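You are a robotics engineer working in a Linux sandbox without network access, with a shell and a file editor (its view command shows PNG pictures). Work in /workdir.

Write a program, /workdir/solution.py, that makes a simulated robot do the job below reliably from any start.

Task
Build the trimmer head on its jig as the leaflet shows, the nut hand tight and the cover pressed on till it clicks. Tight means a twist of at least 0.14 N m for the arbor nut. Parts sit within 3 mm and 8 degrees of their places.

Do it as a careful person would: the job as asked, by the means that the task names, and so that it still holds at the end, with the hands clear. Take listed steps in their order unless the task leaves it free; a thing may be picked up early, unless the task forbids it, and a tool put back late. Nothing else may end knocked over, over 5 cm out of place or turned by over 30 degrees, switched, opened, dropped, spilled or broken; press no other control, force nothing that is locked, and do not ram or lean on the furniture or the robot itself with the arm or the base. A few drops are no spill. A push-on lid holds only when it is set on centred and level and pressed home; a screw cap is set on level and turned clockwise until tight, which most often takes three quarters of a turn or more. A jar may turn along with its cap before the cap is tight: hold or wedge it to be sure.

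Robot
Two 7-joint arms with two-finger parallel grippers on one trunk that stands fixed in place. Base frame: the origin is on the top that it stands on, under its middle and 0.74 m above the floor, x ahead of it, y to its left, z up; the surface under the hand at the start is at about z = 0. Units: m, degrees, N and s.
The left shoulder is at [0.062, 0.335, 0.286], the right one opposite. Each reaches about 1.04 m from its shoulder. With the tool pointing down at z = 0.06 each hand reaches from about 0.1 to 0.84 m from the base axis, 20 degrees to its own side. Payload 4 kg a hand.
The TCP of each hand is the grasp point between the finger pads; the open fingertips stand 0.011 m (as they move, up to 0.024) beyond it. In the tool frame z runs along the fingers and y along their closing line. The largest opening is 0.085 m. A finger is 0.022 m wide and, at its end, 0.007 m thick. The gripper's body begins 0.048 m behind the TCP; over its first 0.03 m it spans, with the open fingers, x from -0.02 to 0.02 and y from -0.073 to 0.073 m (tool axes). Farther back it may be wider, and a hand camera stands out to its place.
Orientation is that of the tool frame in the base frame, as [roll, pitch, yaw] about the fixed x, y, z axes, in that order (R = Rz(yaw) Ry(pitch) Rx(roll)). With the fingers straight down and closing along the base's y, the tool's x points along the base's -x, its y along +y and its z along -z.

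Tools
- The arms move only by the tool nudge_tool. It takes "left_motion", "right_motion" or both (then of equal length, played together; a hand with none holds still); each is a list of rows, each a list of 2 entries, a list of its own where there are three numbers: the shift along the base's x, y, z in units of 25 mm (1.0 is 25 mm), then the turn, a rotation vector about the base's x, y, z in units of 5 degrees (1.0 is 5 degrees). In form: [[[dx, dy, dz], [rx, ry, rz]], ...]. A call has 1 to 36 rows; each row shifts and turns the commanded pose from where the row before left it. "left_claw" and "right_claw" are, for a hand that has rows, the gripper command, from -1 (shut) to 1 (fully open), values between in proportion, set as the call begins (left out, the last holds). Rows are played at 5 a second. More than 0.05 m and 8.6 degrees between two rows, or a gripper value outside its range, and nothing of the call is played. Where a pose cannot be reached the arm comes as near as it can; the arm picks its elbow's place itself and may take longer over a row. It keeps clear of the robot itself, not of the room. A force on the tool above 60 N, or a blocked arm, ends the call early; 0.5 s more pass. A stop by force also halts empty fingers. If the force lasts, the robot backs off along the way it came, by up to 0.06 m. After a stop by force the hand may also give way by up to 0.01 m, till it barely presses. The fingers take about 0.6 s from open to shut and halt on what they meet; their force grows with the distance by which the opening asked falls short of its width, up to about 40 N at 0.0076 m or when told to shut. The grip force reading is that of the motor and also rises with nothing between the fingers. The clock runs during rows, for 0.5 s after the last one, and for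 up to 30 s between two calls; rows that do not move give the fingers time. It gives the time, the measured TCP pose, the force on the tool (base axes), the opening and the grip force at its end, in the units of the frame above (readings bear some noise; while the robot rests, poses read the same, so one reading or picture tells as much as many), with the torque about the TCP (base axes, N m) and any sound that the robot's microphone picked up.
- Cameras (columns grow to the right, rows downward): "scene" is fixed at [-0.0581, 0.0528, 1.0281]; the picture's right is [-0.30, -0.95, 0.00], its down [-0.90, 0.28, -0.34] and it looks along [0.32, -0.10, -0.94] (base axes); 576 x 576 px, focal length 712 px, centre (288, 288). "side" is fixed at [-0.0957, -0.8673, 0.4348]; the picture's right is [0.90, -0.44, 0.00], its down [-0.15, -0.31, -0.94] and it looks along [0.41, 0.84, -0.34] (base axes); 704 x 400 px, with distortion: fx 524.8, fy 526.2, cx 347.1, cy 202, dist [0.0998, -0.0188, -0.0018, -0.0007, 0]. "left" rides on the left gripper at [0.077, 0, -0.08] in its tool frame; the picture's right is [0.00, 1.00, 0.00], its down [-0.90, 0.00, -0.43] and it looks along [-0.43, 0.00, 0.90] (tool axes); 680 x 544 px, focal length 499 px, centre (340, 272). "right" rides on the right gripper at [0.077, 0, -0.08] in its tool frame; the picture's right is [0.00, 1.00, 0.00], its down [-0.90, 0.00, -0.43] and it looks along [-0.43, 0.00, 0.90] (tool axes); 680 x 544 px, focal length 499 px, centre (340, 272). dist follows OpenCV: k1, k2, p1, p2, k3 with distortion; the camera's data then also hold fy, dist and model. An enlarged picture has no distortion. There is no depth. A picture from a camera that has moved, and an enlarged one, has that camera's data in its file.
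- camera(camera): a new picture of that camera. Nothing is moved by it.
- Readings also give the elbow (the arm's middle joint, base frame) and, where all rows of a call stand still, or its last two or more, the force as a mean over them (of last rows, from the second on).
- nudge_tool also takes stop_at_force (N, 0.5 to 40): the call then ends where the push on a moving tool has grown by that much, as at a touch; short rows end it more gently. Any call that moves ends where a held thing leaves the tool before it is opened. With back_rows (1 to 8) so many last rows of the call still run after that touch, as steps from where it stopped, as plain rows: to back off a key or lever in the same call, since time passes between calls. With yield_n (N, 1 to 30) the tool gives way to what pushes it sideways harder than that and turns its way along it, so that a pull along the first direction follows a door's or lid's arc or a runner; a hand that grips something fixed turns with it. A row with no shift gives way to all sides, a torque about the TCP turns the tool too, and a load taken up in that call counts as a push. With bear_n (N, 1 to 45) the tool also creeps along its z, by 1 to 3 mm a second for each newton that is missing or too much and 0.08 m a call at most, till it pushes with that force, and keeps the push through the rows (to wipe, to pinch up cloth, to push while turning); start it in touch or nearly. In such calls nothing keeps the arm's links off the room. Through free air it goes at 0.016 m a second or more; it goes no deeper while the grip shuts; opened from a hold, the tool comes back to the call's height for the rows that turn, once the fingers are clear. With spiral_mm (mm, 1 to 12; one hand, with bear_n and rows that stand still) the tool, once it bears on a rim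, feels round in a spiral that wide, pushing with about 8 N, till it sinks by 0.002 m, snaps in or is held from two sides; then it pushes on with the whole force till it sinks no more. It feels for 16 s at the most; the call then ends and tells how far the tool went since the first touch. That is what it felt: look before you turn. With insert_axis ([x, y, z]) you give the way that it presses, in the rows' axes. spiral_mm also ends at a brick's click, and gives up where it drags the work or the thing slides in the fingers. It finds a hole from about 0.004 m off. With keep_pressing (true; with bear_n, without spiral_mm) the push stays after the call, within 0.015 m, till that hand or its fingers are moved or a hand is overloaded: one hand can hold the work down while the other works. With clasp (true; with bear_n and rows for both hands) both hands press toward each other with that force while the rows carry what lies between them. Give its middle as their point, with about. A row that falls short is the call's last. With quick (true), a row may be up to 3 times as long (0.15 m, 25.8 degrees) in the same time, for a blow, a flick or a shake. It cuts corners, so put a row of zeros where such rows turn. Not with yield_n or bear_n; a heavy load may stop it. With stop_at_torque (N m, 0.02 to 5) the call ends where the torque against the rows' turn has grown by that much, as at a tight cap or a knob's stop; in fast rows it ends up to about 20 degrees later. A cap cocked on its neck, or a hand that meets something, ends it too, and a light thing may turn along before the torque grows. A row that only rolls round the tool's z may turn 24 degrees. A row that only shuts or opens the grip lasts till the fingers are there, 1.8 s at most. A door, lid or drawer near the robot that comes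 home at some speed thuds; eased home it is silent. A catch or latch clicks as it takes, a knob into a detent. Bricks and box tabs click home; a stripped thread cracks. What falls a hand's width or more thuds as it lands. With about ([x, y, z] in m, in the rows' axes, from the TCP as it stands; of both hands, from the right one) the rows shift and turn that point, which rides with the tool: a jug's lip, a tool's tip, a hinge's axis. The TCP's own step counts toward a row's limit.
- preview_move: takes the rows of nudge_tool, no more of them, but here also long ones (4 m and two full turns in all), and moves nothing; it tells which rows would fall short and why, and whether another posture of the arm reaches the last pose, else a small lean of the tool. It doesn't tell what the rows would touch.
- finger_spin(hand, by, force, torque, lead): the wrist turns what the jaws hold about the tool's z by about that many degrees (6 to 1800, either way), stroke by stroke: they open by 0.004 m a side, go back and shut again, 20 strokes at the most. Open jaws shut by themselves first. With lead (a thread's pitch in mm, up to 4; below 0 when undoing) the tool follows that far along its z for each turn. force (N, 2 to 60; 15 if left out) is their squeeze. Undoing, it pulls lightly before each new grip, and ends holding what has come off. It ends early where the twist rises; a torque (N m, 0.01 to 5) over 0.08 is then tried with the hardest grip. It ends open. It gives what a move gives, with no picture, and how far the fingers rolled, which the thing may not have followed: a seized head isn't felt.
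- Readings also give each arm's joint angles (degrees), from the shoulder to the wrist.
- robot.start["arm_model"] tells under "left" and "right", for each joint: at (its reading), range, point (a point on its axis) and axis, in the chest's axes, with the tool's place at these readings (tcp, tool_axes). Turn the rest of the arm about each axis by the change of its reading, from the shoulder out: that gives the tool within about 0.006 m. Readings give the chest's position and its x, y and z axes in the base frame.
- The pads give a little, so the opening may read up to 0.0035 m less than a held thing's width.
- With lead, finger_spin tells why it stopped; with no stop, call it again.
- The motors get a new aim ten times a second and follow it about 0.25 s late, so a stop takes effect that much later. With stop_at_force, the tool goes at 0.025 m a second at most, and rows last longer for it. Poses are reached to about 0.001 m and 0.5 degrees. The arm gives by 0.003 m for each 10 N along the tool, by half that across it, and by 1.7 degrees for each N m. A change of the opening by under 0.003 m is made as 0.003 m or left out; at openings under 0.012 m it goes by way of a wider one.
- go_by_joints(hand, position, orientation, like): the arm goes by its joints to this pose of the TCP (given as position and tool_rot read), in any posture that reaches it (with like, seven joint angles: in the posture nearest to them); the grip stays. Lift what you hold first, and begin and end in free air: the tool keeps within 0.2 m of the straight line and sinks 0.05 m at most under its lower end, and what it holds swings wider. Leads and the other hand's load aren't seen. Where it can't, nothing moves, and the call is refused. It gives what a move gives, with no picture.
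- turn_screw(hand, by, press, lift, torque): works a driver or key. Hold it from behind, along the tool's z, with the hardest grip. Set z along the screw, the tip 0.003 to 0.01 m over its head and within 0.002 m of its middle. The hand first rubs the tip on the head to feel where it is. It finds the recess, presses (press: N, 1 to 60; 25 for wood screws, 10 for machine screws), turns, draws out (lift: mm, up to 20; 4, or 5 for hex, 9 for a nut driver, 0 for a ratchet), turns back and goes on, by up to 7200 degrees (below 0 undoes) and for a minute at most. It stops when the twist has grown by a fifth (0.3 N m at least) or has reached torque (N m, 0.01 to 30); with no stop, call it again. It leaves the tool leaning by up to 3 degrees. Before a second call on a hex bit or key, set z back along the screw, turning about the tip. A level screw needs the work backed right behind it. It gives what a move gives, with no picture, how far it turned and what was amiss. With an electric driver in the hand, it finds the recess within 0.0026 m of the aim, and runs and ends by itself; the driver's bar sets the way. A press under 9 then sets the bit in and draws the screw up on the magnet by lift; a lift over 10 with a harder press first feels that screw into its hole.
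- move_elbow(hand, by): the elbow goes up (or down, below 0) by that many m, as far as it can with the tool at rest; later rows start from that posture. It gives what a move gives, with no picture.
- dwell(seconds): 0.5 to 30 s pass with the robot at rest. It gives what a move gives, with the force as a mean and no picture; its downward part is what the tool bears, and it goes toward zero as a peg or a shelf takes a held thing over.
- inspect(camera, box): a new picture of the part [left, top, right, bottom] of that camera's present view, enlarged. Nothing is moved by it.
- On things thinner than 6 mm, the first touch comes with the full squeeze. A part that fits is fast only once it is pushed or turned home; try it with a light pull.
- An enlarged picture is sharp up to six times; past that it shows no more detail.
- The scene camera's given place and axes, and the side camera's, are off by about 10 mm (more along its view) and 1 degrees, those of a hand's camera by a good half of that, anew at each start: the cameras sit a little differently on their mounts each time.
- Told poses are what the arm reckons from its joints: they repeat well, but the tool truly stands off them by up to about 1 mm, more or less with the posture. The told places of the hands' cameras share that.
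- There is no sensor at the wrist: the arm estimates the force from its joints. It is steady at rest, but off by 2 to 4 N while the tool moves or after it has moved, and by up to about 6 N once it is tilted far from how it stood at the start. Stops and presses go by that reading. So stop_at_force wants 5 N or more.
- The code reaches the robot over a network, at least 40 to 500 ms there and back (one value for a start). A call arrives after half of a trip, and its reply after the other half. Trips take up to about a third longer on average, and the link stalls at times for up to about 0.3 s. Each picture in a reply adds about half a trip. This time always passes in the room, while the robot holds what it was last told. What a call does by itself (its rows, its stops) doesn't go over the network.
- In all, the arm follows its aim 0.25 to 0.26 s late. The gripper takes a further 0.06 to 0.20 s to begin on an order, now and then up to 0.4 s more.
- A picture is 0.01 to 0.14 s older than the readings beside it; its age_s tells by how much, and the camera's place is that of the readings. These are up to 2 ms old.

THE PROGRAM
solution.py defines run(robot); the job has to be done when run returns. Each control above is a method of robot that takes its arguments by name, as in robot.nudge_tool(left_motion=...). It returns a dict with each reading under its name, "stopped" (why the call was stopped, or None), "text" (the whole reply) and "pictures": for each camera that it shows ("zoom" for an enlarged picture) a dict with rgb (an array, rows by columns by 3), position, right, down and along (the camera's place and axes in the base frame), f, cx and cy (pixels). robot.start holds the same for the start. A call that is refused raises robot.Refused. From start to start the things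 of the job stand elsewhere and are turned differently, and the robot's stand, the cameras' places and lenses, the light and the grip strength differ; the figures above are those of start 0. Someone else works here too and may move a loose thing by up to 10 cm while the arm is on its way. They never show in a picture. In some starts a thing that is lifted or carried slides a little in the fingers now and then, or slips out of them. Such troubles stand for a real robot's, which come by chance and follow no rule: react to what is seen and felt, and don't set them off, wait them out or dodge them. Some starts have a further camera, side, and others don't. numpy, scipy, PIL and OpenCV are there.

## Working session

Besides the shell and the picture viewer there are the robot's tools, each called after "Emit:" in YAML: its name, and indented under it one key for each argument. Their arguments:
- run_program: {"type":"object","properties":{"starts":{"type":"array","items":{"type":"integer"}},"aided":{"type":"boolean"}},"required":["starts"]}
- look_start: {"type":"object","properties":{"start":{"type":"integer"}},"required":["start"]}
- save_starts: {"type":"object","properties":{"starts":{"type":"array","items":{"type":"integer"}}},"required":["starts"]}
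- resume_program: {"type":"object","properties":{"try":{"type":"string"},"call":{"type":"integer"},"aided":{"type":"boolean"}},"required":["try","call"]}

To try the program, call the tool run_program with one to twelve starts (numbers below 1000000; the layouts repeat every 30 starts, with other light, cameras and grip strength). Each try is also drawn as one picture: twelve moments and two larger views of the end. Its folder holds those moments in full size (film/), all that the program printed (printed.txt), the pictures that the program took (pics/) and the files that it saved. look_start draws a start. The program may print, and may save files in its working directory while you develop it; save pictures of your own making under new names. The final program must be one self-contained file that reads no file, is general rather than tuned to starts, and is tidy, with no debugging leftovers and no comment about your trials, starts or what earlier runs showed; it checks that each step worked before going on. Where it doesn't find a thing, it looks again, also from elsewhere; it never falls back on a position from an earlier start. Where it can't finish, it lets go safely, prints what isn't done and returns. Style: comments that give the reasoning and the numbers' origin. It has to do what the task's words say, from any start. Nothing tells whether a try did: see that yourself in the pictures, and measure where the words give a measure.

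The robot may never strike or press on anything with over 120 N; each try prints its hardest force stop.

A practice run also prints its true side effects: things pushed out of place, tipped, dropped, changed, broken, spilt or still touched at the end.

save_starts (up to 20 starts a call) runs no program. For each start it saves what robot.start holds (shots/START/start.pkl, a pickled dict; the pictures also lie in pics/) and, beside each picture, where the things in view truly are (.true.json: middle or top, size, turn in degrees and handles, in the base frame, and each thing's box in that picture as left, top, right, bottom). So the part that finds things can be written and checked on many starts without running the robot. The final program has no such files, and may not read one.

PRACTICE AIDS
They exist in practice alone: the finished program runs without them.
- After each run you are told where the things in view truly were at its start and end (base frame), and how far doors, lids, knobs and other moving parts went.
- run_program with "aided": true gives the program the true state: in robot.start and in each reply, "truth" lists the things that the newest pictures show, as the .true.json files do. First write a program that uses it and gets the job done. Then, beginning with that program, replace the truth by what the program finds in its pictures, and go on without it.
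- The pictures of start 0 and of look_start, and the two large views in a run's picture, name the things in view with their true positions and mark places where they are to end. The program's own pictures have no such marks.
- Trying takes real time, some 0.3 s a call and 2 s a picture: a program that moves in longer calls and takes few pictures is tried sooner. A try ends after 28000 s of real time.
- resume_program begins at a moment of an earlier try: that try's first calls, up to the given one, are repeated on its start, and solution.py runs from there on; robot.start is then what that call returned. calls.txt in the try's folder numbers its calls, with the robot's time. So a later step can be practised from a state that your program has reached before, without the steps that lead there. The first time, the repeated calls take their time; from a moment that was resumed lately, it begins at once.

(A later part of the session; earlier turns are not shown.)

```bash
cd /workdir && cat src/40_find.py src/50_arm.py
```

```text
# ---------------------------------------------------------------------------
# Finding: colour tells where to try a shape.
# ---------------------------------------------------------------------------

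def tints(view):
    """Log lightness, redness and yellowness, counted from those of the tan table top in the
    same picture, which cancels exposure and colour cast."""
    smooth = cv2.GaussianBlur(view.rgb, (0, 0), 0.8).astype(np.float32)
    r, g, b = np.log(smooth + 8).transpose(2, 0, 1)
    planes = np.array([(r + g + b) / 3, r - g, g - b])
    table = (planes[0] > 3.9) & (abs(planes[1] - 0.14) < 0.12) & (abs(planes[2] - 0.31) < 0.11)
    usual = np.median(planes[:, table], axis=1) if table.mean() > 0.05 else (4.6, 0.14, 0.3)
    return planes - np.array(usual, np.float32)[:, None, None]


def sample(view, image, points):
    return cv2.remap(image.astype(np.float32), view.project(points).astype(np.float32), None,
                     cv2.INTER_LINEAR)


def changes(before, view, level):
    """Where a view differs from one taken before at nearly the same pose. Shadows and glints
    cancel out; so do shifts of 2 pixels, and the grain."""
    pixels = np.dstack(np.meshgrid(*map(np.arange, view.rgb.shape[1::-1])))
    then, now = (np.log(cv2.GaussianBlur(image.astype(np.float32), (0, 0), 1.5) + 25) for image
                 in (sample(before, before.rgb, view.on_level(pixels, level)), view.rgb))
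    near = np.ones((5, 5))
    change = beyond(now - np.median(now - then), cv2.erode(then, near), cv2.dilate(then, near))
    return np.clip(5 * change.max(2) - 0.3, 0, 1)


def blots(view, mask, radius, level):
    """Points on a level where the mask shows a round blot of this radius, the best first."""
    x, y = np.meshgrid(np.arange(-200, 1100, 2.0), np.arange(-800, 800, 2.0))   # the arms' reach
    grid = np.dstack([x, y, np.full_like(x, level)])
    size = int(0.75 * radius + 6)
    distance = 2 * np.hypot(*np.mgrid[-size:size + 1, -size:size + 1])
    disc, ring = distance <= radius, (distance > radius + 6) & (distance <= 2 * size)
    score = cv2.filter2D(sample(view, mask, grid), -1, disc / disc.sum() - ring / ring.sum())
    peaks = np.flatnonzero((score >= cv2.dilate(score, np.ones((size, size)))) & (score > 0.15))
    return grid.reshape(-1, 3)[peaks[np.argsort(-score.flat[peaks])[:150]]]


def resting(shape, axes, place):
    """The pose with these axes in which the shape rests on the table, its middle over place."""
    x, y = np.asarray(place) - (axes @ shape.middle)[:2]
    return frame((x, y, -np.min(shape.hull @ axes[2])), axes)


def spins(kind, pose, step=6):
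    """A pose in all the turns about its own axis that look different. The spring is handled as
    if round, but its wire shifts by half a millimetre for 30 degrees."""
    yaws = np.arange(0, 360, 5 * step) if kind is SPRING else np.arange(0, kind.period or 1, step)
    return [pose @ upright(0, 0, 0, yaw) for yaw in yaws]


def best_fit(view, shape, poses, span, spread, keep=3):
    """The best pose within span mm of any of these, and its support."""
    step = max(span / 12, 0.4)
    fits = [refine([view], shape, pose, spread, 2 * step)
            for pose in sweep(view, shape, poses, span, step, keep=keep)]
    return max(fits, key=lambda fit: view.merit(shape, fit[0]), default=(poses[0], 0.0))


def at_rest(view, kind, pose):
    """How far a part at rest may be from a guess. On its foot it can only slide and turn, but
    a camera's height over it is off by about a hundredth of their distance."""
    turns = [0, 0, 10 if kind.period else 0] if on_its_foot(pose) else [2, 2, 5]
    return [3, 3, norm((view.pose - pose)[:3, 3]) / 100, *turns]


def find_jig(view):
    for point in blots(view, blue(*tints(view)), 68, 10)[:3]:
        poses = [upright(*point[:2], 0, yaw) for yaw in range(0, 360, 6)]
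        pose, support = best_fit(view, JIG, poses, 24, [5, 5, 0, 0, 0, 4], keep=8)
        if support > 0.45:      # at this distance the arbor's fine edges are lost
            return pose
    return None


def find_leaflet(view, jig):
    """The leaflet faces the jig's front from somewhere behind it. Its printed frames look
    like its edges, so the fit must also be filled with paper."""
    poses = [jig @ upright(240, 0, 0, yaw) for yaw in range(-24, 25, 3)]
    paper = white(*tints(view))
    board = [[on_leaflet(across, up) for across in range(-205, 206, 10)]
             for up in range(5, 300, 10)]
    fits = [refine([view], LEAFLET, pose, [9, 9, 0, 0, 0, 3], 6)
            for pose in sweep(view, LEAFLET, poses, 200, 4, keep=12)]
    return max(fits, key=lambda fit: fit[1] + 2 * sample(view, paper, apply(fit[0], board)).mean(),
               default=(poses[8], 0))[0]


def identify(view, kind, guess):
    """How a part of this kind would rest close to a guess, and the support for that."""
    span, spread = max(10, kind.shape.radius / 2), at_rest(view, kind, guess)
    if not on_its_foot(guess):
        return best_fit(view, kind.shape, [guess], 6, spread)
    pose, support = best_fit(view, kind.shape, spins(kind, guess), span, spread)
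    if span > 15 and kind.period:       # so coarse a sweep finds the place but not the turn
        pose, support = best_fit(view, kind.shape, spins(kind, pose), 5, spread)
    return raised(pose, -pose[2, 3]), support * (abs(pose[2, 3]) < 3 + 2 * spread[2])


def find_tumbled(views, kind, point):
    """Fits of a part that may lie any way up near a point, the best first."""
    shape, spread, wide = kind.shape, [5, 5, 5, 10, 10, 10], 8 + 0.6 * kind.shape.radius
    fits = []

    def search(pair, poses, span, keep):
        """One view gives candidates, the other tells how far along the line of sight each is."""
        for view, other in (pair, pair[::-1]):
            for pose in sweep(view, shape, poses, span, span / 10, view.pose[:3, :2].T, keep):
                pose = refine([view], shape, pose, spread, span / 5)[0]
                sight = unit(apply(pose, shape.middle) - view.pose[:3, 3])
                pose = max((shifted(pose, by * sight) for by in np.linspace(-1.5, 1.5, 61) * span),
                           key=partial(other.merit, shape))
                fits.append(refine(views, shape, pose, spread, span / 10))
        fits.sort(key=lambda fit: -sum(view.merit(shape, fit[0]) for view in views))

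    def at_point(axes):
        return frame(point - axes @ shape.middle, axes)

    level = [at_point(turn([0, 0, yaw]) @ axes) for yaw in range(0, 360, 8)
             for axes in kind.rests[0][[0, 1, -2, -1]]]
    tilted = [pose for tilt in range(14, 99 if kind.two_ended else 180, 14)
              for side in np.arange(0, 360, 14 / np.sin(np.radians(tilt)))
              for pose in spins(kind, at_point(turn(tilt * toward(side))),
                                15 if kind.two_ended else 180)]
    bare = [view.without_known_edges() for view in views]   # a wide search would cling to those
    for pair, poses in ((views, level), (bare, level), (bare, tilted)):
        search(pair, poses, wide, 5)
    for pose, _ in fits[:3]:    # a rim or a few turns alone may have fitted, even upside down
        search(views, spins(kind, pose, 3), wide / 2, 3)
        search(views, spins(kind, flipped(kind, pose)), wide / 2, 1)
    return fits


def find_hold(view, kind, hold):
    """The pose of a held part in a view within the tool's frame, and its support. Between the
    pads it can slide and swing about their closing line. One view hardly shows a move along the
    line of sight, so of fits that are about as good, the least changed one counts."""
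    shape, spread = kind.shape, [0.7, 0.7, 1, 1, 3, 2 if kind.period else 0]
    swung = [varied(hold, np.array([0, 0, slid, 0, angle, 0]), shape.middle)
             for angle in range(-28, 29, 4) for slid in range(0, 13, 2)]
    fits = [refine([view], shape, guess, spread, 1.2)
            for guess in [hold, *sweep(view, shape, swung, 4, 0.5, keep=6)]]

    def merit(fit):
        shift = np.abs(apply(fit[0], shape.middle) - apply(hold, shape.middle))
        return (view.merit(shape, fit[0]) - shift @ [0.015, 0.015, 0.005]
                - 0.003 * norm(turn_between(hold, fit[0])))
    return max(fits, key=merit)


class Bench:
    """What is known to stand where."""

    def __init__(self, shoulders):
        self.robot_bulk = [(TRUNK_BULK, frame())]
        self.robot_bulk += [(ARM_BASE_BULK, upright(*shoulder[:2])) for shoulder in shoulders]
        self.jig = self.leaflet = None
        self.loose, self.fitted = [], []
        self.table = []     # places where something stood, so that there is table between them

    def surroundings(self):
        if self.leaflet is None:
            return self.robot_bulk
        # A wall may stand anywhere behind both the leaflet and the arms' bases.
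        marks = [*apply(self.leaflet, LEAFLET_CORNERS),
                 *(pose[:3, 3] + 70 * self.jig[:3, 0] for _, pose in self.robot_bulk)]
        wall = block(apply(inv(self.jig), marks)[:, 0].max() + 30, 2000, 2000, 0, 2000)
        return self.robot_bulk + [(LEAFLET_BULK, self.leaflet), ([wall], self.jig)]

    def fixtures(self):
        things = self.surroundings() + [(part.kind.bulk, part.pose) for part in self.fitted]
        if self.jig is not None:
            things += [(JIG_BULK, self.jig), *((BOLT_BULK, self.jig @ frame(at)) for at in BOLTS)]
        return things

    def obstacles(self, but=None):
        return self.fixtures() + [(part.kind.bulk, part.pose)
                                  for part in self.loose if part is not but]

    def still_to_fit(self, kind):
        return STEPS[len(self.fitted):].count(kind)

    def free_seats(self, kind):
        seats = [self.jig @ upright(0, y, z) for y, z in kind.seats]
        return [seat for seat in seats if not any(
            part.kind is kind and apart(part.pose, seat) < 10 for part in self.fitted)]

    def in_sight(self, view, points):
        """Which points nothing hides; this also rules out the leaflet's pictures of parts."""
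        return (self.unhidden(view.pose[:3, 3], points) & view.unscreened(points)
                & view.contains(view.project(points)))

    def unhidden(self, eye, points):
        rays = (eye - points) * np.minimum(1, 400 / norm(eye - points, axis=1))[:, None]
        on_rays = points[:, None] + np.linspace(0, 1, 100)[:, None] * rays[:, None]
        return clearance(self.fixtures(), on_rays, 0) > 1

    def screens(self, but=None):
        things = [(part.kind.shape, part.pose) for part in self.fitted if part is not but]
        return things if but is JIG else things + [(JIG, self.jig)]

    def sighting(self, view, guess, expected):
        """Try a guess at a part; gives by how much its support suffices, and the part. Half
        hidden things can mimic others, so what isn't expected there is looked at closely."""
        kind, half = guess.kind, 1.5 * guess.kind.shape.radius + 10
        if view.pixels_per_mm(middle_of(guess)) < 1:
            # From so far a hint will do: a hand looks again before it grips.
            pose, support = identify(view.closer(middle_of(guess), half), kind, guess.pose)
            return support - kind.proof + 0.08, Part(kind, pose)
        pose, support = identify(view, kind, guess.pose)
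        if kind.proof - 0.12 < support < (kind.proof if expected else np.inf):
            pose, support = identify(view.closer(apply(pose, kind.shape.middle), half), kind, pose)
        return support - kind.proof - (0 if expected else 0.12), Part(kind, pose)

    def scan(self, view, target=None):
        """Note the loose parts in a view, and give them. Each is sought as it was last seen,
        then upright wherever its colour shows."""
        view.screens += self.screens()
        found = []

        def missing(kind):
            return self.still_to_fit(kind) - sum(part.kind is kind for part in found)

        def vacant(point):
            return all(norm(middle_of(part) - point) > part.kind.shape.radius + 3 for part in found)

        def accept(sightings, expected):
            for surplus, part in sorted(sightings, key=lambda sighting: -sighting[0]):
                if surplus > 0 and missing(part.kind) and (expected or vacant(middle_of(part))):
                    found.append(part)

        # What has tumbled is known from close looks, which a glance in passing can't improve.
        found += [part for part in self.loose if not on_its_foot(part.pose) and part is not target]
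        accept([self.sighting(view, part, expected=True) for part in self.loose if part is target
                or part not in found and self.in_sight(view, middle_of(part)[None])], expected=True)
        planes, sightings = tints(view), []
        for kind in filter(missing, dict.fromkeys(STEPS)):
            shape, wanted = kind.shape, missing(kind)
            points = blots(view, kind.colour(*planes), shape.radius, shape.height / 2)
            points = filter(vacant, points[self.in_sight(view, points + shape.middle)])
            for x, y, _ in itertools.islice(points, wanted + 3):
                if clearance(self.fixtures(), np.array([[x, y, 5]]), 0) > 2:
                    sightings.append(self.sighting(view, Part(kind, upright(x, y)), expected=False))
                    wanted -= sightings[-1][0] > 0.2
                if not wanted:
                    break
        accept(sightings, expected=False)
        self.note(found)
        return found

    def unexplained(self, view, kind):
        """Where a kind's colour shows, less the known things that could pass for it."""
        mask = kind.colour(*tints(view)).astype(np.float32)
        alike = [apply(part.pose, part.kind.shape.hull) for part in self.loose + self.fitted
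                 if kind.colour in (part.kind.colour, steel)]
        alike += [apply(self.jig, at) + rectangle(-7, 7, 7, 0) for at in BOLTS]
        if kind.colour is steel:    # the label, the arbor and the plate's sides look grey too
            top, foot = rectangle(-62, 62, 62, 10), rectangle(-68, 68, 68, 0)
            faces = [[top[i - 1], top[i], foot[i], foot[i - 1]] for i in range(4)]
            arbor = np.vstack([arc(21, 10, 12)[0], arc(19, 67, 12)[0]])
            alike += [apply(self.jig, points) for points in (LABEL, arbor, *faces)]
        for points in alike:
            cv2.fillConvexPoly(mask, cv2.convexHull(view.project(points).astype(np.int32)), 0)
        return mask

    def traces(self, view, kind, before=None):
        """Places, on the table or on anything, where a part of this kind may lie: where the head
        differs from a view taken before, or without one, where the part's colour shows. Far from
        the work there may be other things, so only what can roll is sought there."""
        if before:
            points = blots(view, changes(before, view, 60), kind.shape.radius, 60)
            points = points[norm((points - self.jig[:3, 3])[:, :2], axis=1) < 75]
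        else:
            points = blots(view, self.unexplained(view, kind), kind.shape.radius, 10)
        for point in points:
            back = unit(view.pose[:3, 3] - point)
            ray = point + np.arange(400, -140, -2.0)[:, None] * back
            hit = np.argmax(clearance([TABLE, *self.obstacles()], ray[:, None], 0) <= 0)
            if (point[0] > 0 and clearance(self.surroundings(), ray[:hit + 1], 0) > 0
                    and view.unscreened(ray[hit] + 40 * back + rectangle(-8, 8, 8, 0)).all()
                    and self.off_table(point) < (100 if kind.period else 300)):
                yield ray[hit] + back * kind.shape.height / 3

    def off_table(self, point):
        """How far a point is outside of the part of the table that is known to be there."""
        outline = cv2.convexHull(np.array(self.table, np.float32)[:, :2].copy())
        return -cv2.pointPolygonTest(outline, (float(point[0]), float(point[1])), True)

    def could_rest(self, part):
        """It neither floats, nor is sunk into something, nor is its twin seen again."""
        things, hull = [TABLE, *self.obstacles()], apply(part.pose, part.kind.shape.hull)
        around = hull[:, None, None] + 4 * np.vstack([np.eye(3), -np.eye(3)])[:, None]
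        return (clearance(things, hull, 0) < 6 and clearance(things, around, 0).any(1).all()
                and all(norm(middle_of(part) - middle_of(other)) > 6
                        for other in self.loose + self.fitted if other.kind is part.kind))

    def note(self, found):
        """New sightings replace the nearest earlier ones of their kind."""
        earlier = self.loose
        for part in found:
            same = [other for other in earlier if other.kind is part.kind]
            count = len(same) + sum(other.kind is part.kind for other in found)
            if same:
                nearest = min(same, key=lambda other: apart(other.pose, part.pose))
                if count > self.still_to_fit(part.kind) or apart(nearest.pose, part.pose) < 25:
                    earlier.remove(nearest)
        self.loose = earlier + found


# ---------------------------------------------------------------------------
# One arm with its gripper and camera.
# ---------------------------------------------------------------------------

OPEN = 85.0
WRIST = 309.5                       # from the TCP back to the wrist joint (arm_model)
UPPER_ARM, FOREARM = 421.0, 314.0   # arm_model
ELBOW_OUT = 15.0                    # beyond the shoulder; its rim is then flush with the arm's foot
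DOWN = np.diag([1.0, -1.0, -1.0])


class Setback(Exception):
    """A step didn't work; the text says what was seen or felt."""


def tool_pose(point, heading, lean=0.0):
    """Fingers down, the camera on the side of heading; lean tips the fingers toward it."""
    return frame(point, turn([0, 0, heading]) @ turn([0, -lean, 0]) @ DOWN)


def backed(pose, by):
    return shifted(pose, -by * pose[:3, 2])


def wrist_of(pose):
    return pose[:3, 3] - WRIST * pose[:3, 2]


def swing_and_heading(pose):
    """A tool pose as a heading and then a swing (rotation vector) off the vertical."""
    swing = unit(np.cross([0, 0, -1.0], pose[:3, 2])) * (180 - tilt_of(pose))
    return swing, bearing(turn(-swing) @ pose[:3, 0])


class Arm:
    def __init__(self, robot, name):
        self.robot, self.name = robot, name
        start = robot.start
        self.model = start["arm_model"][name]
        self.pivots = 1000 * np.add([*self.model["point"], self.model["tcp"]],
                                    start["chest position"])
        self.shoulder = self.pivots[1]
        self.side = np.sign(self.shoulder[1])
        self.trail = []                 # poses that it has travelled through
        self.heard = ""                 # sounds since this was last emptied
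        self.take(start)
        self.mount = inv(self.pose) @ View(start["pictures"][name]).told
        self.correction = np.eye(4)
        # For all that is known yet, a wall stands right beside it, unless the elbow is there.
        self.by_wall = self.linkage(self.joints)[0] < 3 * ELBOW_OUT

    def take(self, reply):
        def reading(key):
            return np.array(reply[f"{self.name}_{key}"], float)

        self.reply = reply
        self.pose = frame(1000 * reading("position"),
                          Rotation.from_euler("xyz", reading("tool_rot"), True).as_matrix())
        self.opening = 1000 * reading("grip_width")
        self.force, self.joints = reading("contact_force"), reading("joint angles")
        self.heard += str(reply.get("heard") or "")

    def strain(self, pose):
        """How awkward a tool pose is: 0 if easy, 10 to 30 near a limit, inf if out of reach."""
        wrist = wrist_of(pose)
        span, twist = norm(wrist - self.shoulder), abs(self.twist(pose))
        if not 252 < span < 724 or twist > 160:     # the elbow bends by 2 to 145 degrees
            return np.inf
        along = (wrist - self.shoulder) / span
        foot = (span ** 2 + UPPER_ARM ** 2 - FOREARM ** 2) / (2 * span)
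        elbow = (self.shoulder + foot * along
                 + np.sqrt(UPPER_ARM ** 2 - foot ** 2) * unit([0, 0, 1] - along[2] * along))
        if unit(wrist - elbow) @ pose[:3, 2] < np.cos(np.radians(112)):     # the wrist: by 117
            return np.inf
        from_other_arm = norm((wrist - self.shoulder * [1, -1, 1])[:2])
        return (beyond(span, 340, 670) / 4 + beyond(from_other_arm, 240, np.inf) / 4
                + beyond(twist, 0, 100) / 6 + twist / 100)

    def outward(self, pose):
        """The heading at which the last joint is near the middle of its range."""
        return bearing(wrist_of(pose) - self.shoulder)

    def twist(self, pose):
        return wrap(swing_and_heading(pose)[1] - self.outward(pose))

    def route(self, poses, step=45.0, angle=8.0):
        """The way from the tool through these poses, cut into rows. The hand turns the way
        round that keeps the last joint off its ends."""
        way = [self.pose]
        for goal in poses:
            start = way[-1]
            (swing0, heading0), (swing1, _) = swing_and_heading(start), swing_and_heading(goal)
            spin = (self.twist(goal) - self.twist(start)
                    + wrap(self.outward(goal) - self.outward(start)))
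            shift = goal[:3, 3] - start[:3, 3]
            count = 1 + int(max(norm(shift) / step, (abs(spin) + norm(swing1 - swing0)) / angle))
            for share in np.arange(1, count + 1) / count:
                axes = (turn(swing0 + share * (swing1 - swing0))
                        @ turn([0, 0, heading0 + share * spin]) @ DOWN)
                way.append(frame(start[:3, 3] + share * shift, axes))
        return way

    def rows(self, way):
        return {f"{self.name}_motion": [[((b[:3, 3] - a[:3, 3]) / 25).tolist(),
                                         (turn_between(a, b) / 5).tolist()]
                                        for a, b in zip(way, way[1:])]}

    def can_follow(self, poses):
        step = 60.0
        while len(way := self.route(poses, step, step / 3)) > 37:
            step *= 1.3
        try:
            return "fall short" not in self.robot.preview_move(**self.rows(way))["text"]
        except self.robot.Refused:
            return False

    def play(self, way, **options):
        """Play a way, 36 rows a call. True if it was neither stopped nor out of reach."""
        for first in range(0, len(way) - 1, 36):
            leg = way[first:first + 37]
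            self.take(self.robot.nudge_tool(**self.rows(leg), **options))
            if "left the tool" in (self.reply["stopped"] or ""):
                raise Setback(f"the part has slipped from the {self.name} hand")
            if self.reply["stopped"] or "out of reach" in self.reply["text"]:
                return False
        return True

    def follow(self, way, **options):
        if not self.play(way, **options):
            why = self.reply["stopped"] or "out of reach"
            raise Setback(f"the {self.name} arm didn't get there: {why}")

    def move(self, *poses, step=45.0):
        self.follow(self.route(poses, step))

    def settle(self, pose, within):
        """Aims are taken in whole millimetres, so go again where the first comes out badly."""
        for _ in range(3):
            if (np.abs(pose[:3, 3] - self.pose[:3, 3]).max() > within
                    or norm(turn_between(pose, self.pose)) > 0.7):
                self.move(pose, step=10)

    def feel(self, pose, force, step):
        """Go toward a pose in short rows; True if something stopped the tool on the way."""
        return not self.play(self.route([pose], step), stop_at_force=force)

    def stay(self, rows, **options):
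        return self.play([self.pose] * (rows + 1), **options)

    def cruise(self, *poses, step=45.0, **options):
        """A long move through free air. Beside a wall it pauses before the elbow swings out."""
        way = self.route(poses, step)
        while count := len(way) - 1:
            if self.by_wall and self.rows_off_wall(way) < count:
                self.tuck_elbow()
                count = max(self.rows_off_wall(way), 1)
            self.follow(way[:count + 1], **options)
            way = way[count:]

    def linkage(self, joints):
        """At these angles: how far the elbow stands out sideways, and how a degree of each joint
        shifts and turns the tool (6 x 7)."""
        link, points, axes = frame(), [], []
        for pivot, axis, angle in zip(self.pivots, self.model["axis"], joints - self.model["at"]):
            points.append(apply(link, pivot))
            axes.append(link[:3, :3] @ axis)
            link = varied(link, np.append([0, 0, 0], angle * axes[-1]), pivot)
        shifts = np.radians(np.cross(axes, apply(link, self.pivots[-1]) - points))
        return self.side * (points[3] - self.shoulder)[1], np.hstack([shifts, axes]).T

    def rows_off_wall(self, way):
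        """For how many rows of a way the elbow keeps in. The arm follows with the least change of
        its joints, which tells the elbow's place to about 5 mm."""
        joints = self.joints
        for count, (a, b) in enumerate(zip(way, way[1:])):
            quarter = np.append((b - a)[:3, 3], turn_between(a, b)) / 4
            for _ in range(4):
                joints = joints + np.linalg.pinv(self.linkage(joints)[1]) @ quarter
            if self.linkage(joints)[0] > ELBOW_OUT:
                return count
        return len(way) - 1

    def take_posture(self, joints):
        with suppress(self.robot.Refused):
            self.take(self.robot.go_by_joints(
                hand=self.name, position=self.reply[f"{self.name}_position"],
                orientation=self.reply[f"{self.name}_tool_rot"], like=list(map(float, joints))))

    def tuck_elbow(self):
        """Swing the elbow inward by 20 degrees of joint travel, over which the tool barely strays."""
        joints = self.joints
        for _ in range(20):
            idle = np.linalg.svd(self.linkage(joints)[1])[2][-1]    # this leaves the tool at rest
            joints = min(joints + idle, joints - idle, key=lambda angles: self.linkage(angles)[0])
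        self.take_posture(joints)

    def unwind(self):
        """Leave a posture with a rolling joint turned about, in which it soon meets its end.
        With the upper arm upright, that takes no sweep of the elbow or the hand."""
        if np.abs(self.joints[::2]).max() > 70:
            here = self.pose
            self.cruise(tool_pose(self.shoulder + [FOREARM, 0, UPPER_ARM - WRIST], 0))
            self.take_posture([0, 0, 0, 90, 0, 90, 0])
            self.cruise(here)

    def claw(self, opening):
        return {f"{self.name}_claw": float(np.clip(2 * opening / OPEN - 1, -1, 1))}

    def set_jaws(self, opening):
        self.stay(4, **self.claw(opening))      # up to 0.6 s to begin and 0.6 s to travel

    def view_of(self, picture):
        view = View(picture, self.correction, partial(self.robot.inspect, camera=self.name))
        view.pose = self.pose @ self.mount @ self.correction
        view.screens = [(fingers_shape(self.opening), self.pose)]
        return view

    def look(self):
        return self.view_of(self.robot.camera(camera=self.name)["pictures"][self.name])

    def look_at(self, point, half):
        """An enlargement of +-half mm around a point. To aim it takes the lens's data only."""
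        return self.view_of(self.robot.start["pictures"][self.name]).closer(point, half)
```

```bash
cd /workdir && cat src/60_plan.py
```

```text
# ---------------------------------------------------------------------------
# Planning grasps and ways.
# ---------------------------------------------------------------------------

STAND_OFF = 90.0    # from this far back along the fingers the camera sees a part's neighbours
MOST_LEAN = 64.0    # beyond this the palm comes near the table
LEAST_ROOM = 0.9    # for the fingers; the arm finds its aim to about that


@dataclass
class Grasp:
    cost: float
    arm: Arm
    part: Part
    grip: Grip
    opening: float
    hold: np.ndarray    # the part's pose in the tool's frame
    fits: bool          # it can be fitted as it is held

    def tool_for(self, pose):
        return pose @ inv(self.hold)

    @property
    def tool(self):
        return self.tool_for(self.part.pose)

    def is_like(self, tool):
        return norm((self.tool - tool)[:3, 3]) < 20 and norm(turn_between(self.tool, tool)) < 35


def turns_left(kind, axes, centres, radii):
    """For each rest of a kind, the turns still needed once it is set down so, with a fraction
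    added for awkwardness; 9 if the hand (axes and balls in the part's frame) can't do that.
    The fingers may meet the table first: a part stays as it is when let go 3 mm above it."""
    ups, turns = kind.rests[0][:, 2], kind.rests[1]
    fall = np.min(kind.shape.hull @ ups.T, 0) - np.min(centres @ ups.T - radii[:, None], axis=-2)
    steep = -ups @ axes[:, 2] > np.cos(np.radians(MOST_LEAN))
    return np.where(steep & (fall < 3), turns + abs(ups @ axes[:, 1]) / 5 + fall.clip(0) / 60, 9)


def best_bite(part, grip, heading, lean, others):
    """How deep, how far off their middle and how wide open the pads best take a part from
    one direction: (cost, the tool's pose in the part's frame, opening, fits)."""
    axes, height = tool_pose((0, 0, 0), heading, lean)[:3, :3], grip.high - grip.low
    depth, shift = (a.ravel() for a in np.meshgrid(
        height / 2 - np.arange(min(height // 2 - 9, 0), height), np.arange(-12, 13, 3)))
    face = np.array([aside * toward(heading) + [0, 0, up]
                     for aside in np.linspace(-grip.breadth, grip.breadth, 5)
                     for up in np.linspace(-0.48 * height, 0.48 * height, 20)]) @ axes
    # The outermost 2 mm of a pad count only in part, since the aim may be off by that.
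    inside = np.minimum(11.5 - abs(face[:, 0] - shift[:, None]), depth[:, None] - face[:, 2])
    covered = height * np.clip(inside / 2, 0, 1).mean(1)
    depth, shift, covered = (a[covered >= grip.least] for a in (depth, shift, covered))
    origins = apply(grip.place, [0, 0, grip.low + height / 2] + grip.offset * axes[:, 1]
                    + np.outer(depth - finger_tip(grip.width), axes[:, 2])
                    + np.outer(shift, axes[:, 0]))
    axes = grip.place[:3, :3] @ axes
    x, y, z = np.moveaxis((part.kind.shape.hull - origins[:, None]) @ axes, -1, 0)
    in_line = (abs(x) < 12) & (z < finger_tip(grip.width) + 1)     # nothing there may be wider
    fits, bites = (grip.fits and lean == 0) & (shift == 0) & (depth <= height / 2), []
    for gap in (8, 4, 2) if len(origins) else ():
        opening = min(grip.width + 2 * gap, OPEN)
        centres, radii = hand_balls(opening, grip.width)
        local = origins[:, None] + centres @ axes.T
        world = apply(part.pose, local)
        free = clearance([TABLE, (part.kind.bulk, part.pose), *others], world, radii) > LEAST_ROOM
        for narrower in np.arange(grip.width, opening, 6):      # nothing else comes between
            shut, _ = hand_balls(narrower, grip.width)
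            free &= clearance(others, apply(part.pose, origins[:, None] + shut @ axes.T), radii) > 0
        free &= ~np.any(in_line & between(abs(y), grip.width / 2 + 1.5, opening / 2 + 9), axis=1)
        room = clearance(others, world + [0, 0, 5], radii)      # beside the fingers, not below
        turns = turns_left(part.kind, axes, local, 1.3 * radii).min(1)      # with room to spare
        cost = (2 * beyond(covered, min(height, 12), 99) + beyond(depth, 8, 99) / 2 + abs(shift) / 2
                + 32 / gap + 4 * beyond(room, 7, np.inf) + np.where(fits, 0, 100 + 100 * turns))
        if free.any():
            i = np.where(free, cost, np.inf).argmin()
            bites.append((cost[i], frame(origins[i], axes), opening, fits[i]))
    return min(bites, key=lambda bite: bite[0], default=None)


def grasps(bench, arms, part, grips, to_fit):
    """The ways to take a part that are in reach and touch nothing else: either those in which
    it can be fitted, or the others."""
    others, found = bench.obstacles(but=part), []
    for grip, lean in itertools.product(grips, [0] if to_fit else [*ALL_ROUND, 7, -7]):
        for heading in grip.headings:
            direction = part.pose @ grip.place @ tool_pose((0, 0, 0), heading, lean)
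            tilt, slope = 180 - tilt_of(direction), abs(direction[2, 1])
            bite = tilt < MOST_LEAN and slope < 0.75 and best_bite(part, grip, heading, lean, others)
            if not bite or bite[3] != to_fit:
                continue
            cost, tool, opening, _ = bite
            if room_to_take(bench.obstacles(), part.pose @ tool, opening, grip.width) < LEAST_ROOM:
                continue
            eye = (part.pose @ tool @ arms[0].mount)[:3, 3]
            cost += tilt / 3 + 40 * slope + 15 * (not bench.unhidden(eye, middle_of(part)[None]))
            for arm in arms:
                strain = max(arm.strain(backed(part.pose @ tool, by)) for by in (0, STAND_OFF))
                if np.isfinite(strain):
                    found.append(Grasp(cost + strain, arm, part, grip, opening, inv(tool), to_fit))
    return found


def grasps_by_rank(bench, arms, parts):
    """First the grasps to fit one of the parts, then those to move it, then mere pinches."""
    for pinch, to_fit in ((False, True), (False, False), (True, False)):
        yield [grasp for part in parts for grasp
               in grasps(bench, arms, part, pinches(part) if pinch else part.kind.grips, to_fit)]


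def room_to_take(others, tool, opening, width):
    """The least room that the open hand has on its way in."""
    way_in = [backed(tool, by) for by in np.arange(0, STAND_OFF + 1, 5)]
    return room_along(others, way_in, hand_balls(opening, width)).min()


def carried_over(bench, grasp, seen):
    """The same grasp for a new sighting of its part, if that has hardly moved."""
    kind, old = seen.kind, grasp.part
    shift, spin = middle_of(seen) - middle_of(old), turn_between(old.pose, seen.pose)
    if on_its_foot(old.pose) and on_its_foot(seen.pose):
        spin = [0, 0, wrap(spin[2], kind.period) if kind.period else 0]
    pose = varied(old.pose, np.append(shift, spin), kind.shape.middle)
    before, now = (room_to_take(bench.obstacles(but=seen), grasp.tool_for(place), grasp.opening,
                                grasp.grip.width) for place in (old.pose, pose))
    if norm(shift) > 12 or norm(spin) > 12 or now < min(5, before - 1.5) or before == 0:
        return None
    return replace(grasp, part=seen, hold=grasp.hold @ inv(pose) @ seen.pose)


def load_balls(grasp):
    """The hand's balls together with the outline of the part that it holds."""
    centres, radii = hand_balls(grasp.grip.width, grasp.grip.width)
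    hull = apply(grasp.hold, grasp.part.kind.shape.hull)
    return np.vstack([centres, hull]), np.append(radii, np.zeros(len(hull)))


def room_along(things, poses, balls):
    return clearance(things, np.array([apply(pose, balls[0]) for pose in poses]), balls[1])


def at_height(pose, z):
    return raised(pose, max(0.0, z - pose[2, 3]))


def clear_ways(bench, arm, goal, balls, low_first=False):
    """Ways to a pose on which the balls pass everything by 12 mm, the lowest first: the less
    a part is lifted, the less harm is done if it slips."""
    things, start = bench.obstacles() + [TABLE], arm.pose
    rooms, ways = room_along(things, [start, goal], balls), []
    if rooms[1] < 3:
        return
    if low_first:
        back = unit((start[:3, 3] - goal[:3, 3]) * [1, 1, 0])
        for short in range(50, int(min(apart(start, goal), 220)), 25):
            beside = shifted(goal, short * back)
            ways.append([raised(beside, start[2, 3] - goal[2, 3]), beside, goal])
    else:
        ways.append([goal])
    top = max(start[2, 3], goal[2, 3])
    for z in sorted([top, top + 40, 220, 330]):     # over the trunk, over the leaflet
        if min(start[2, 3], goal[2, 3]) <= z <= max(top, 330):
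            ways.append([at_height(start, z), at_height(goal, z), goal])
    ways.append([backed(start, 70), backed(goal, 30), goal])
    for z in (160, 330):    # by way of the open room before the trunk
        via = tool_pose((380, 0, z), arm.outward(upright(380, 0)))
        ways.append([at_height(start, z), via, at_height(goal, z), goal])
        ways.append([via, goal])
    for way in ways:
        poses = arm.route(way, step=15)
        # Near the ends there is only as much room as the ends have.
        margins = [min(12, *(room - 1 + norm((pose - end)[:3, 3]) / 10
                             for room, end in zip(rooms, (start, goal)))) for pose in poses]
        if np.all(room_along(things, poses, balls) >= margins):
            yield way


def parking_spots(bench, grasp):
    """Poses on open table in which the held part can be set down, as near to upright as the
    grasp allows, and is easy to take again; the best first."""
    kind, arm, tool = grasp.part.kind, grasp.arm, inv(grasp.hold)
    centres, radii = balls = hand_balls(grasp.grip.width + 10, grasp.grip.width)
    turns = turns_left(kind, tool[:3, :3], apply(tool, centres), radii - 2)     # the arm gives
    axes = kind.rests[0][turns.argmin()]
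    (x0, y0, _), (x1, y1, _) = np.min(bench.table, 0), np.max(bench.table, 0)
    things, spots = bench.obstacles(), []
    for x, y in itertools.product(np.arange(x0, x1, 30.0), np.arange(y0, y1, 30.0)):
        room = clearance(things, np.array([[x, y, 10], [x, y, 60]]), kind.shape.radius)
        strain = arm.strain(tool_pose((x, y, 40), arm.outward(upright(x, y))))
        if (room < 15 or strain > 15 or bench.off_table((x, y)) > 0
                or apart(upright(x, y), grasp.part.pose) < 50):
            continue
        for yaw in range(0, 360, 30):
            pose = resting(kind.shape, turn([0, 0, yaw]) @ axes, (x, y))
            tool = grasp.tool_for(pose)
            cost = (2 * strain + beyond(room, 60, np.inf) + apart(tool, arm.pose) / 20
                    + max(arm.strain(tool), arm.strain(backed(tool, STAND_OFF)))
                    + norm(turn_between(arm.pose, tool)) / 15)
            if np.isfinite(cost):
                spots.append((cost, pose))
    # The next grasp has to be an easy one that leaves a turn less to do, at 100 for each.
    left = round(turns.min())
    for _, pose in sorted(spots, key=lambda spot: spot[0])[:200]:
        way_out = [backed(grasp.tool_for(pose), by) for by in (0, 30, 60)]
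        if room_along(things, way_out, balls).min() > 12 and any(
                again.cost < (100 * left + 75 if left else 30)
                for again in grasps(bench, [arm], placed(kind, pose), kind.grips, not left)):
            yield pose
```

```bash
cd /workdir && sed -n 1,400p src/70_job.py
```

```text
# ---------------------------------------------------------------------------
# The job.
# ---------------------------------------------------------------------------

TOUCH = 6.0         # N; the force reading is off by up to 4 N while the arm moves
THREAD = 7.3        # the nut drops over the stud to this far above its seat
PITCH = 1.25        # M10 fine thread
LIFT = 45.0         # enough to pass over any loose part, seen or not
TIGHT = 0.25        # N m; the 0.14 asked for, and 0.1 for the error of the arm's estimate


class Job:
    def __init__(self, robot):
        self.robot = robot
        self.arms = [Arm(robot, "left"), Arm(robot, "right")]
        self.bench = Bench([arm.shoulder for arm in self.arms])
        self.scene_correction = np.eye(4)
        self.arm = None         # the one that is at work; the other is parked
        self.held = None        # the Grasp of what it holds
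        self.lost_at = []       # where the part that is due went missing, if it did
        self.before = []        # arm, pose and view of the look into the head before this step
        self.misses = []        # tool poses of grasps that have failed since the last good one

    # Moving about

    def park(self, arm, drawn_in=False):
        """Ahead of its own shoulder and higher than the leaflet, or farther in if a wall is near.
        Where no way leads there, the arm first goes back along the way that it came."""
        x, y, z = arm.shoulder
        pose = tool_pose((x + 240, 0.95 * y, z + 220) if drawn_in
                         else (x + 440, (0.7 if arm.by_wall else 0.95) * y, z + 155), 0)
        if norm(arm.pose[:3, 3] - pose[:3, 3]) < 10:
            return
        if self.bench.leaflet is None:
            arm.cruise(at_height(arm.pose, 340), at_height(pose, 340), pose)
        elif not self.travel(arm, pose) and not any(
                self.travel(arm, stage) and self.travel(arm, pose) for stage in arm.trail[:-9:-1]):
            raise Setback(f"the {arm.name} arm has no clear way back")
        arm.unwind()

    def switch_to(self, arm):
        for other in self.arms:
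            if other is not arm:
                self.park(other)
        self.arm = arm

    def travel(self, arm, goal, then=(), low_first=False, **options):
        """Go to a pose by a clear way, provided that the arm can follow on through then."""
        balls = load_balls(self.held) if self.held else hand_balls(arm.opening, 0)
        for way in clear_ways(self.bench, arm, goal, balls, low_first):
            if arm.can_follow([*way, *then]):
                arm.trail += [arm.pose, *way[:-1]]
                arm.cruise(*way, step=25 if self.held else 45, **options)
                return True
        return False

    # Looking

    def scene_views(self):
        """Two views, as the arms hide other places when drawn in. That comes first if the camera
        hangs ahead of the robot."""
        ahead = self.robot.start["pictures"]["scene"]["position"][0] > 0.2
        for drawn_in in (ahead, not ahead):
            for arm in sorted(self.arms, key=lambda arm: arm is not self.arm):
                self.park(arm, drawn_in)
            yield View(self.robot.camera(camera="scene")["pictures"]["scene"],
                       self.scene_correction, partial(self.robot.inspect, camera="scene"))

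    def circle(self, point, distance, spacing=25):
        """Aim a hand camera at a point from one side after another, spacing degrees apart and the
        easiest and clearest first. Yields the arm each time."""
        about = point + np.array(rectangle(-6, 6, 6, 0))

        def effort(option):
            arm, pose = option
            eye = (pose @ arm.mount)[:3, 3]
            in_sight, aslant = self.bench.unhidden(eye, about).mean(), norm(unit(eye - point)[:2])
            return arm.strain(pose) - 40 * in_sight + 20 * aslant - 10 * (arm is self.arm)

        sides = []
        for arm, pose in sorted(((arm, backed(tool_pose(point, heading, lean), distance))
                                 for arm in self.arms for heading in range(0, 360, 30)
                                 for lean in (20, 0, -20)), key=effort):
            side = unit((pose @ arm.mount)[:3, 3] - point)
            room = room_along(self.bench.obstacles(), [pose], hand_balls(OPEN, 0)).min()
            if (room > 12 and np.isfinite(arm.strain(pose))
                    and all(side @ other < np.cos(np.radians(spacing)) for other in sides)):
                self.switch_to(arm)
                if self.travel(arm, pose, **arm.claw(OPEN)):
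                    sides.append(side)
                    yield arm

    def views_of(self, points, distance, count=1):
        for point in points:
            for arm in itertools.islice(self.circle(np.array(point, float), distance, 45), count):
                yield arm.look()

    def get_bearings(self):
        """Find jig, leaflet and parts, and bring all cameras into line on the jig."""
        bench = self.bench
        for scene in self.scene_views():
            if (in_scene := find_jig(scene)) is not None:
                break
        ahead = self.views_of(itertools.product((350, 600), (0, 250, -250), [0]), 370)
        for jig in itertools.chain([in_scene], map(find_jig, ahead)):
            if jig is not None:
                break
        else:
            raise Setback("the jig is nowhere to be seen")
        bench.jig, bench.leaflet = jig, find_leaflet(scene, jig)
        for arm in self.arms:
            arm.by_wall = arm.side * jig[1, 0] > 0.5    # the wall is behind the jig
        for arm in self.arms:
            self.calibrate(arm)
        if in_scene is not None:
            error = frame((bench.jig - in_scene)[:3, 3])
            self.scene_correction = inv(scene.told) @ error @ scene.pose
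            bench.leaflet = error @ bench.leaflet
        for view in self.scene_views():
            bench.scan(view)
            if len(bench.loose) == len(STEPS):
                break
        bench.table = [bench.jig[:3, 3], *apply(bench.leaflet, LEAFLET_CORNERS[:2]),
                       *(part.pose[:3, 3] for part in bench.loose)]

    def calibrate(self, arm):
        """See the jig from all sides, and solve for its pose together with the camera's true
        place on the hand, which is told some 5 mm and 0.6 degrees off."""
        self.switch_to(arm)
        jig, sightings = self.bench.jig, []
        middle = jig[:3, 3] + [0, 0, 20]
        for heading, lean, distance in ((-120, 0, 120), (-40, 15, 110), (40, -15, 170),
                                        (120, 0, 120), (80, 10, 140), (0, 0, 160)):
            pose = backed(tool_pose(middle, arm.outward(jig) + heading, lean), distance)
            if len(sightings) < 4 and self.travel(arm, pose):
                view = arm.look_at(middle, 100)
                guesses = [varied(jig, np.array([0, 0, z, 0, 0, yaw]))
                           for z in (-6, 0, 6) for yaw in range(-6, 7, 2)]
                seen, support = best_fit(view, JIG, guesses, 40, [4, 4, 6, 1, 1, 3])
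                if support > 0.55:
                    sightings.append((view, seen))
        if len(sightings) < 3:
            raise Setback(f"the {arm.name} camera doesn't make out the jig")

        marks = [*rectangle(-65, 65, 65, 10), (0, 0, 67)]
        spread = np.array([6, 6, 6, 1, 1, 1, 30, 30, 10])

        def unpack(x):
            return varied(np.eye(4), x[:6]), jig @ upright(x[6], x[7], 0, x[8])

        def misses(x):
            correction, pose = unpack(x)
            return np.append([apply(view.told @ correction @ inv(view.pose) @ seen, marks)
                              - apply(pose, marks) for view, seen in sightings], 0.3 * x / spread)

        def arrange(x):
            correction, pose = unpack(rough + x)
            return [(view, view.told @ correction, JIG, pose) for view, _ in sightings]

        rough = least_squares(misses, np.zeros(9)).x
        arm.correction, self.bench.jig = unpack(rough + adjust(arrange, spread, 1.0))

    def close_up(self, point, half):
        view = self.arm.look_at(point, half)
        view.screens += self.bench.screens()
        return view

    def examine(self, kind, point):
        """The part of this kind that lies at a point, any way up; None if there is none. Of
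        thousands of poses some fit two views by chance, so a further view has to bear it out."""
        shape = kind.shape
        views = (self.close_up(point, 1.6 * shape.radius + 14)
                 for _ in self.circle(point, 55 + 1.5 * shape.radius))
        pair = list(itertools.islice(views, 2))
        poses = [pose for pose, support in (find_tumbled(pair, kind, point) if pair[1:] else ())
                 if support > kind.proof - 0.08 and self.bench.could_rest(placed(kind, pose))]
        for view in itertools.islice(views, 3 if poses else 0):
            pose = refine([*pair, view], shape, poses[0], [1, 1, 1, 3, 3, 3], 1)[0]
            if refine([view], shape, pose, [0.5, 0.5, 0.5, 0, 0, 0], 1)[1] > kind.proof + 0.08:
                return placed(kind, pose)
        return None

    def look_into_head(self):
        """Keep a view from straight above: against the black housing, a part that falls in
        shows by the change that it makes, not by its colour."""
        self.before = [(arm, arm.pose, arm.look()) for arm in
                       itertools.islice(self.circle(apply(self.bench.jig, (0, 0, 60)), 110), 1)]

    def search_views(self):
        """At the place of a loss, into the head, from the scene camera, all round the head, under
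        which a part may lie, and all over the table. Each comes with its earlier twin or None."""
        for view in self.views_of(self.lost_at, 170, count=2):
            yield view, None
        for arm, pose, before in self.before if self.lost_at else ():
            self.switch_to(arm)
            if self.travel(arm, pose, **arm.claw(OPEN)):
                yield arm.look(), before
        jig = self.bench.jig
        around = [(x, y, 0) for y in (0, 280, -280) for x in (-150, 60, -330)]
        for view in itertools.chain(self.scene_views(),
                                    self.views_of(apply(jig, [(0, 0, 30)]), 150, count=6),
                                    self.views_of(apply(jig, around), 220, count=2)):
            yield view, None

    def search(self, kind):
        """The loose parts of a kind, once none of them is missing."""
        bench, views, tried = self.bench, self.search_views(), []

        def missing():
            return sum(part.kind is kind for part in bench.loose) < bench.still_to_fit(kind)

        while missing():
            view, before = next(views, (None, None))
            if view is None:
                self.lost_at = self.lost_at or [bench.jig[:3, 3]]
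                raise Setback(f"the {kind.name} is nowhere to be seen")
            bench.scan(view)
            # What hasn't been lost, only not seen yet, is at first expected to stand.
            for point in itertools.islice(bench.traces(view, kind, before), 3 * bool(self.lost_at)):
                if missing() and all(norm(point - other) > 10 for other in tried):
                    tried.append(point)
                    bench.loose += filter(None, [self.examine(kind, point)])
        return [part for part in bench.loose if part.kind is kind]

    def lose_track(self, part):
        self.bench.loose.remove(part)
        self.lost_at = [middle_of(part)]

    # Taking

    def stand_off(self, parts):
        """Bring a hand in line with the best grasp of one of the parts, STAND_OFF short of it."""
        def effort(grasp):
            return grasp.cost + min(6, apart(grasp.tool, grasp.arm.pose) / 20
                                    + norm(turn_between(grasp.tool, grasp.arm.pose)) / 20)

        for options in grasps_by_rank(self.bench, self.arms, parts):
            options = [grasp for grasp in options if not any(map(grasp.is_like, self.misses))]
            for _ in range(min(len(options), 20)):
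                grasp = options.pop(int(np.argmin([effort(option) for option in options])))
                self.switch_to(grasp.arm)
                if self.travel(self.arm, backed(grasp.tool, STAND_OFF), then=[grasp.tool],
                               **self.arm.claw(grasp.opening)):
                    return grasp
                for other in options:   # what is much like it will hardly do better
                    other.cost += 15 * (other.arm is self.arm and other.is_like(grasp.tool))
        self.misses = []
        self.lose_track(parts[0])       # it may have been mistaken, so look again
        raise Setback(f"no hand can get at the {parts[0].kind.name}")

    def approach(self, kind):
        """Stand off a part of this kind until a look from there finds it where the grasp was
        planned for, as someone may have moved it or its neighbours."""
        for _ in range(8):
            parts = self.search(kind)
            # One that has tumbled comes first: it may lie in the way of its twin.
            grasp = self.stand_off([part for part in parts if not on_its_foot(part.pose)] or parts)
            found = self.bench.scan(self.arm.look(), grasp.part)
            if grasp.part in self.bench.loose:      # not replaced by a new sighting
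                self.lose_track(grasp.part)
            for seen in found:
                if seen.kind is kind and (moved := carried_over(self.bench, grasp, seen)):
                    return moved
        raise Setback(f"the {kind.name} is never where it was last seen")

    def take(self, kind):
        grasp = self.approach(kind)
        arm, shape, pose = grasp.arm, kind.shape, grasp.part.pose
        self.lose_track(grasp.part)
        self.misses.append(grasp.tool)
        # A last look with the fingertips 6 mm short of the part.
        short = np.clip(finger_tip(grasp.grip.width) - apply(grasp.hold, shape.hull)[:, 2].min() + 6,
                        10, STAND_OFF)
        if arm.feel(backed(grasp.tool_for(pose), short), 2 * TOUCH, 5):
            raise Setback(f"the hand met something on its way to the {kind.name}")
        view = self.close_up(middle_of(grasp.part), 1.2 * shape.radius + 10)
        pose, support = best_fit(view, shape, [pose], 5, at_rest(view, kind, pose))
        if support < kind.proof or apart(pose, grasp.part.pose) > 3.5:
            raise Setback(f"the {kind.name} is no longer under the hand")
        tool = grasp.tool_for(pose)
        arm.settle(backed(tool, short), 1.0)
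        if not arm.feel(tool, TOUCH + 3, 5):
            arm.settle(tool, 0.8)
        elif norm((tool - arm.pose)[:3, 3]) > 2:
            raise Setback(f"the hand met something on its way down to the {kind.name}")
        arm.set_jaws(0)
        if not grasp.grip.explains(arm.opening):
            raise Setback(f"the fingers shut to {arm.opening:.0f} mm, which isn't the {kind.name}")
        grasp.hold = inv(arm.pose) @ pose
        self.held, self.misses = grasp, []
        # Straight up unless that is blocked; the way that the hand came in is known to be free.
        ways = [[raised(arm.pose, LIFT)], [raised(backed(arm.pose, 3), 5), backed(arm.pose, 80)]]
        rooms = [room_along(self.bench.obstacles(), arm.route(way, 10)[2:], load_balls(grasp)).min()
                 for way in ways]
        arm.move(*ways[int(rooms[0] < min(rooms[1], 3))], step=10)

    def holds(self):
        return self.held and self.held.grip.explains(self.arm.opening)

    def look_at_load(self):
        """Measure how the part sits in the fingers; it may have slid or swung between the pads.
        Gives the view, or None if the part can't be made out."""
        grasp, arm = self.held, self.arm
        kind = grasp.part.kind
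        if not self.holds():
            raise Setback(f"the {kind.name} has left the fingers")
        view = self.close_up(apply(arm.pose @ grasp.hold, kind.shape.middle),
                             1.2 * kind.shape.radius + 14)
        hold, support = find_hold(view.within(view.told @ inv(arm.mount)), kind, grasp.hold)
        if support < kind.proof:
            return None
        grasp.hold = hold
        return view

    def let_go(self):
        """Open, and back off in one long row, which also takes up any push that was on."""
        self.held = None
        self.arm.set_jaws(self.arm.opening + 10)
        self.arm.play([self.arm.pose, backed(self.arm.pose, 44)])

    def set_aside(self):
        """Set the held part down on open table, as near to upright as the grasp allows."""
        grasp, arm = self.held, self.arm
        self.look_at_load()
        for pose in itertools.islice(parking_spots(self.bench, grasp), 0, 60, 4):
            tool = grasp.tool_for(pose)
            if self.travel(arm, raised(tool, LIFT), then=[tool, backed(tool, 44)]):
                break
        else:
            raise Setback(f"there is no free spot for the {grasp.part.kind.name}")
        doubt = 4 if self.look_at_load() else 15
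        arm.move(raised(grasp.tool_for(pose), doubt + 2), step=15)
        arm.feel(raised(grasp.tool_for(pose), -doubt / 3), TOUCH, 2)
        self.let_go()
        part = placed(grasp.part.kind, pose)
        self.bench.loose.append(part)
        if not on_its_foot(part.pose) and part.kind.flanks is ALL_ROUND:    # it may roll
            self.lose_track(part)

    # Fitting

    def line_up(self, seat):
        """Measure the held part and what it goes onto from one spot, so that the arm's own
        errors cancel. Gives the seat as the arm reckons it there."""
        bench, kind = self.bench, self.held.part.kind
        views = [self.look_at_load(), self.arm.look()]
        if not views[0]:
            raise Setback(f"the {kind.name} can't be made out between the fingers")
        base = next((part for part in bench.fitted if part.kind.name == kind.base), None)
        shape, guess = (base.kind.shape, base.pose) if base else (JIG, bench.jig)
        for view in views:
            view.screens = [view.screens[0], (kind.shape, self.arm.pose @ self.held.hold),
                            *bench.screens(but=base or JIG)]
        seen, support = refine(views, shape, guess, [1, 1, 1, 0, 0, kind.keyed], 1.5)
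        if support < 0.4:
            seen = guess
        yaw = wrap(yaw_of(seen) - yaw_of(bench.jig), 180) if kind.keyed else 0
        return upright(*seen[:2, 3], 0, yaw_of(bench.jig) + yaw) @ inv(bench.jig) @ seat

    def fit(self):
        grasp, arm = self.held, self.arm
        kind = grasp.part.kind
        self.look_at_load()
        seats = [seat @ upright(0, 0, 0, yaw) for seat in self.bench.free_seats(kind)
                 for yaw in range(0, 360, 180 if kind.keyed else 15)]
        seats.sort(key=lambda seat: arm.strain(grasp.tool_for(seat)) + apart(seat, arm.pose) / 50
                   + norm(turn_between(arm.pose, grasp.tool_for(seat))) / 20)
        for nominal in seats[:8]:
            goal = grasp.tool_for(nominal)
            if self.travel(arm, raised(goal, kind.entry + 14), then=[goal], low_first=True):
                break
        else:
            raise Setback(f"there is no clear way to the jig with the {kind.name}")
        for _ in range(3):
            seat = self.line_up(nominal)
            arm.settle(raised(grasp.tool_for(seat), kind.entry + 3), 0.55)
            if self.screw_on(seat) if kind is NUT else self.push_home(seat):
                break
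            arm.move(raised(arm.pose, 30))
            arm.move(raised(grasp.tool_for(seat), kind.entry + 14))
        else:
            raise Setback(f"the {kind.name} doesn't go home")
        self.let_go()
        self.check_seated(kind, seat)

    def gap_to(self, seat):
        return (self.arm.pose @ self.held.hold)[2, 3] - seat[2, 3]

    def lower(self, seat, free_to):
        """Lower the part till it is free_to above its seat, feeling round for the way in if it
        stands on an edge sooner. True if it got there."""
        arm, kind = self.arm, self.held.part.kind
        arm.feel(raised(self.held.tool_for(seat), -1), TOUCH, 2)
        if self.gap_to(seat) > free_to + 1.5:
            arm.stay(3, bear_n=10, spiral_mm=3, insert_axis=[0, 0, -1])
        if not self.holds():
            raise Setback(f"the {kind.name} has left the fingers")
        return self.gap_to(seat) < free_to + 2

    def push_home(self, seat):
```

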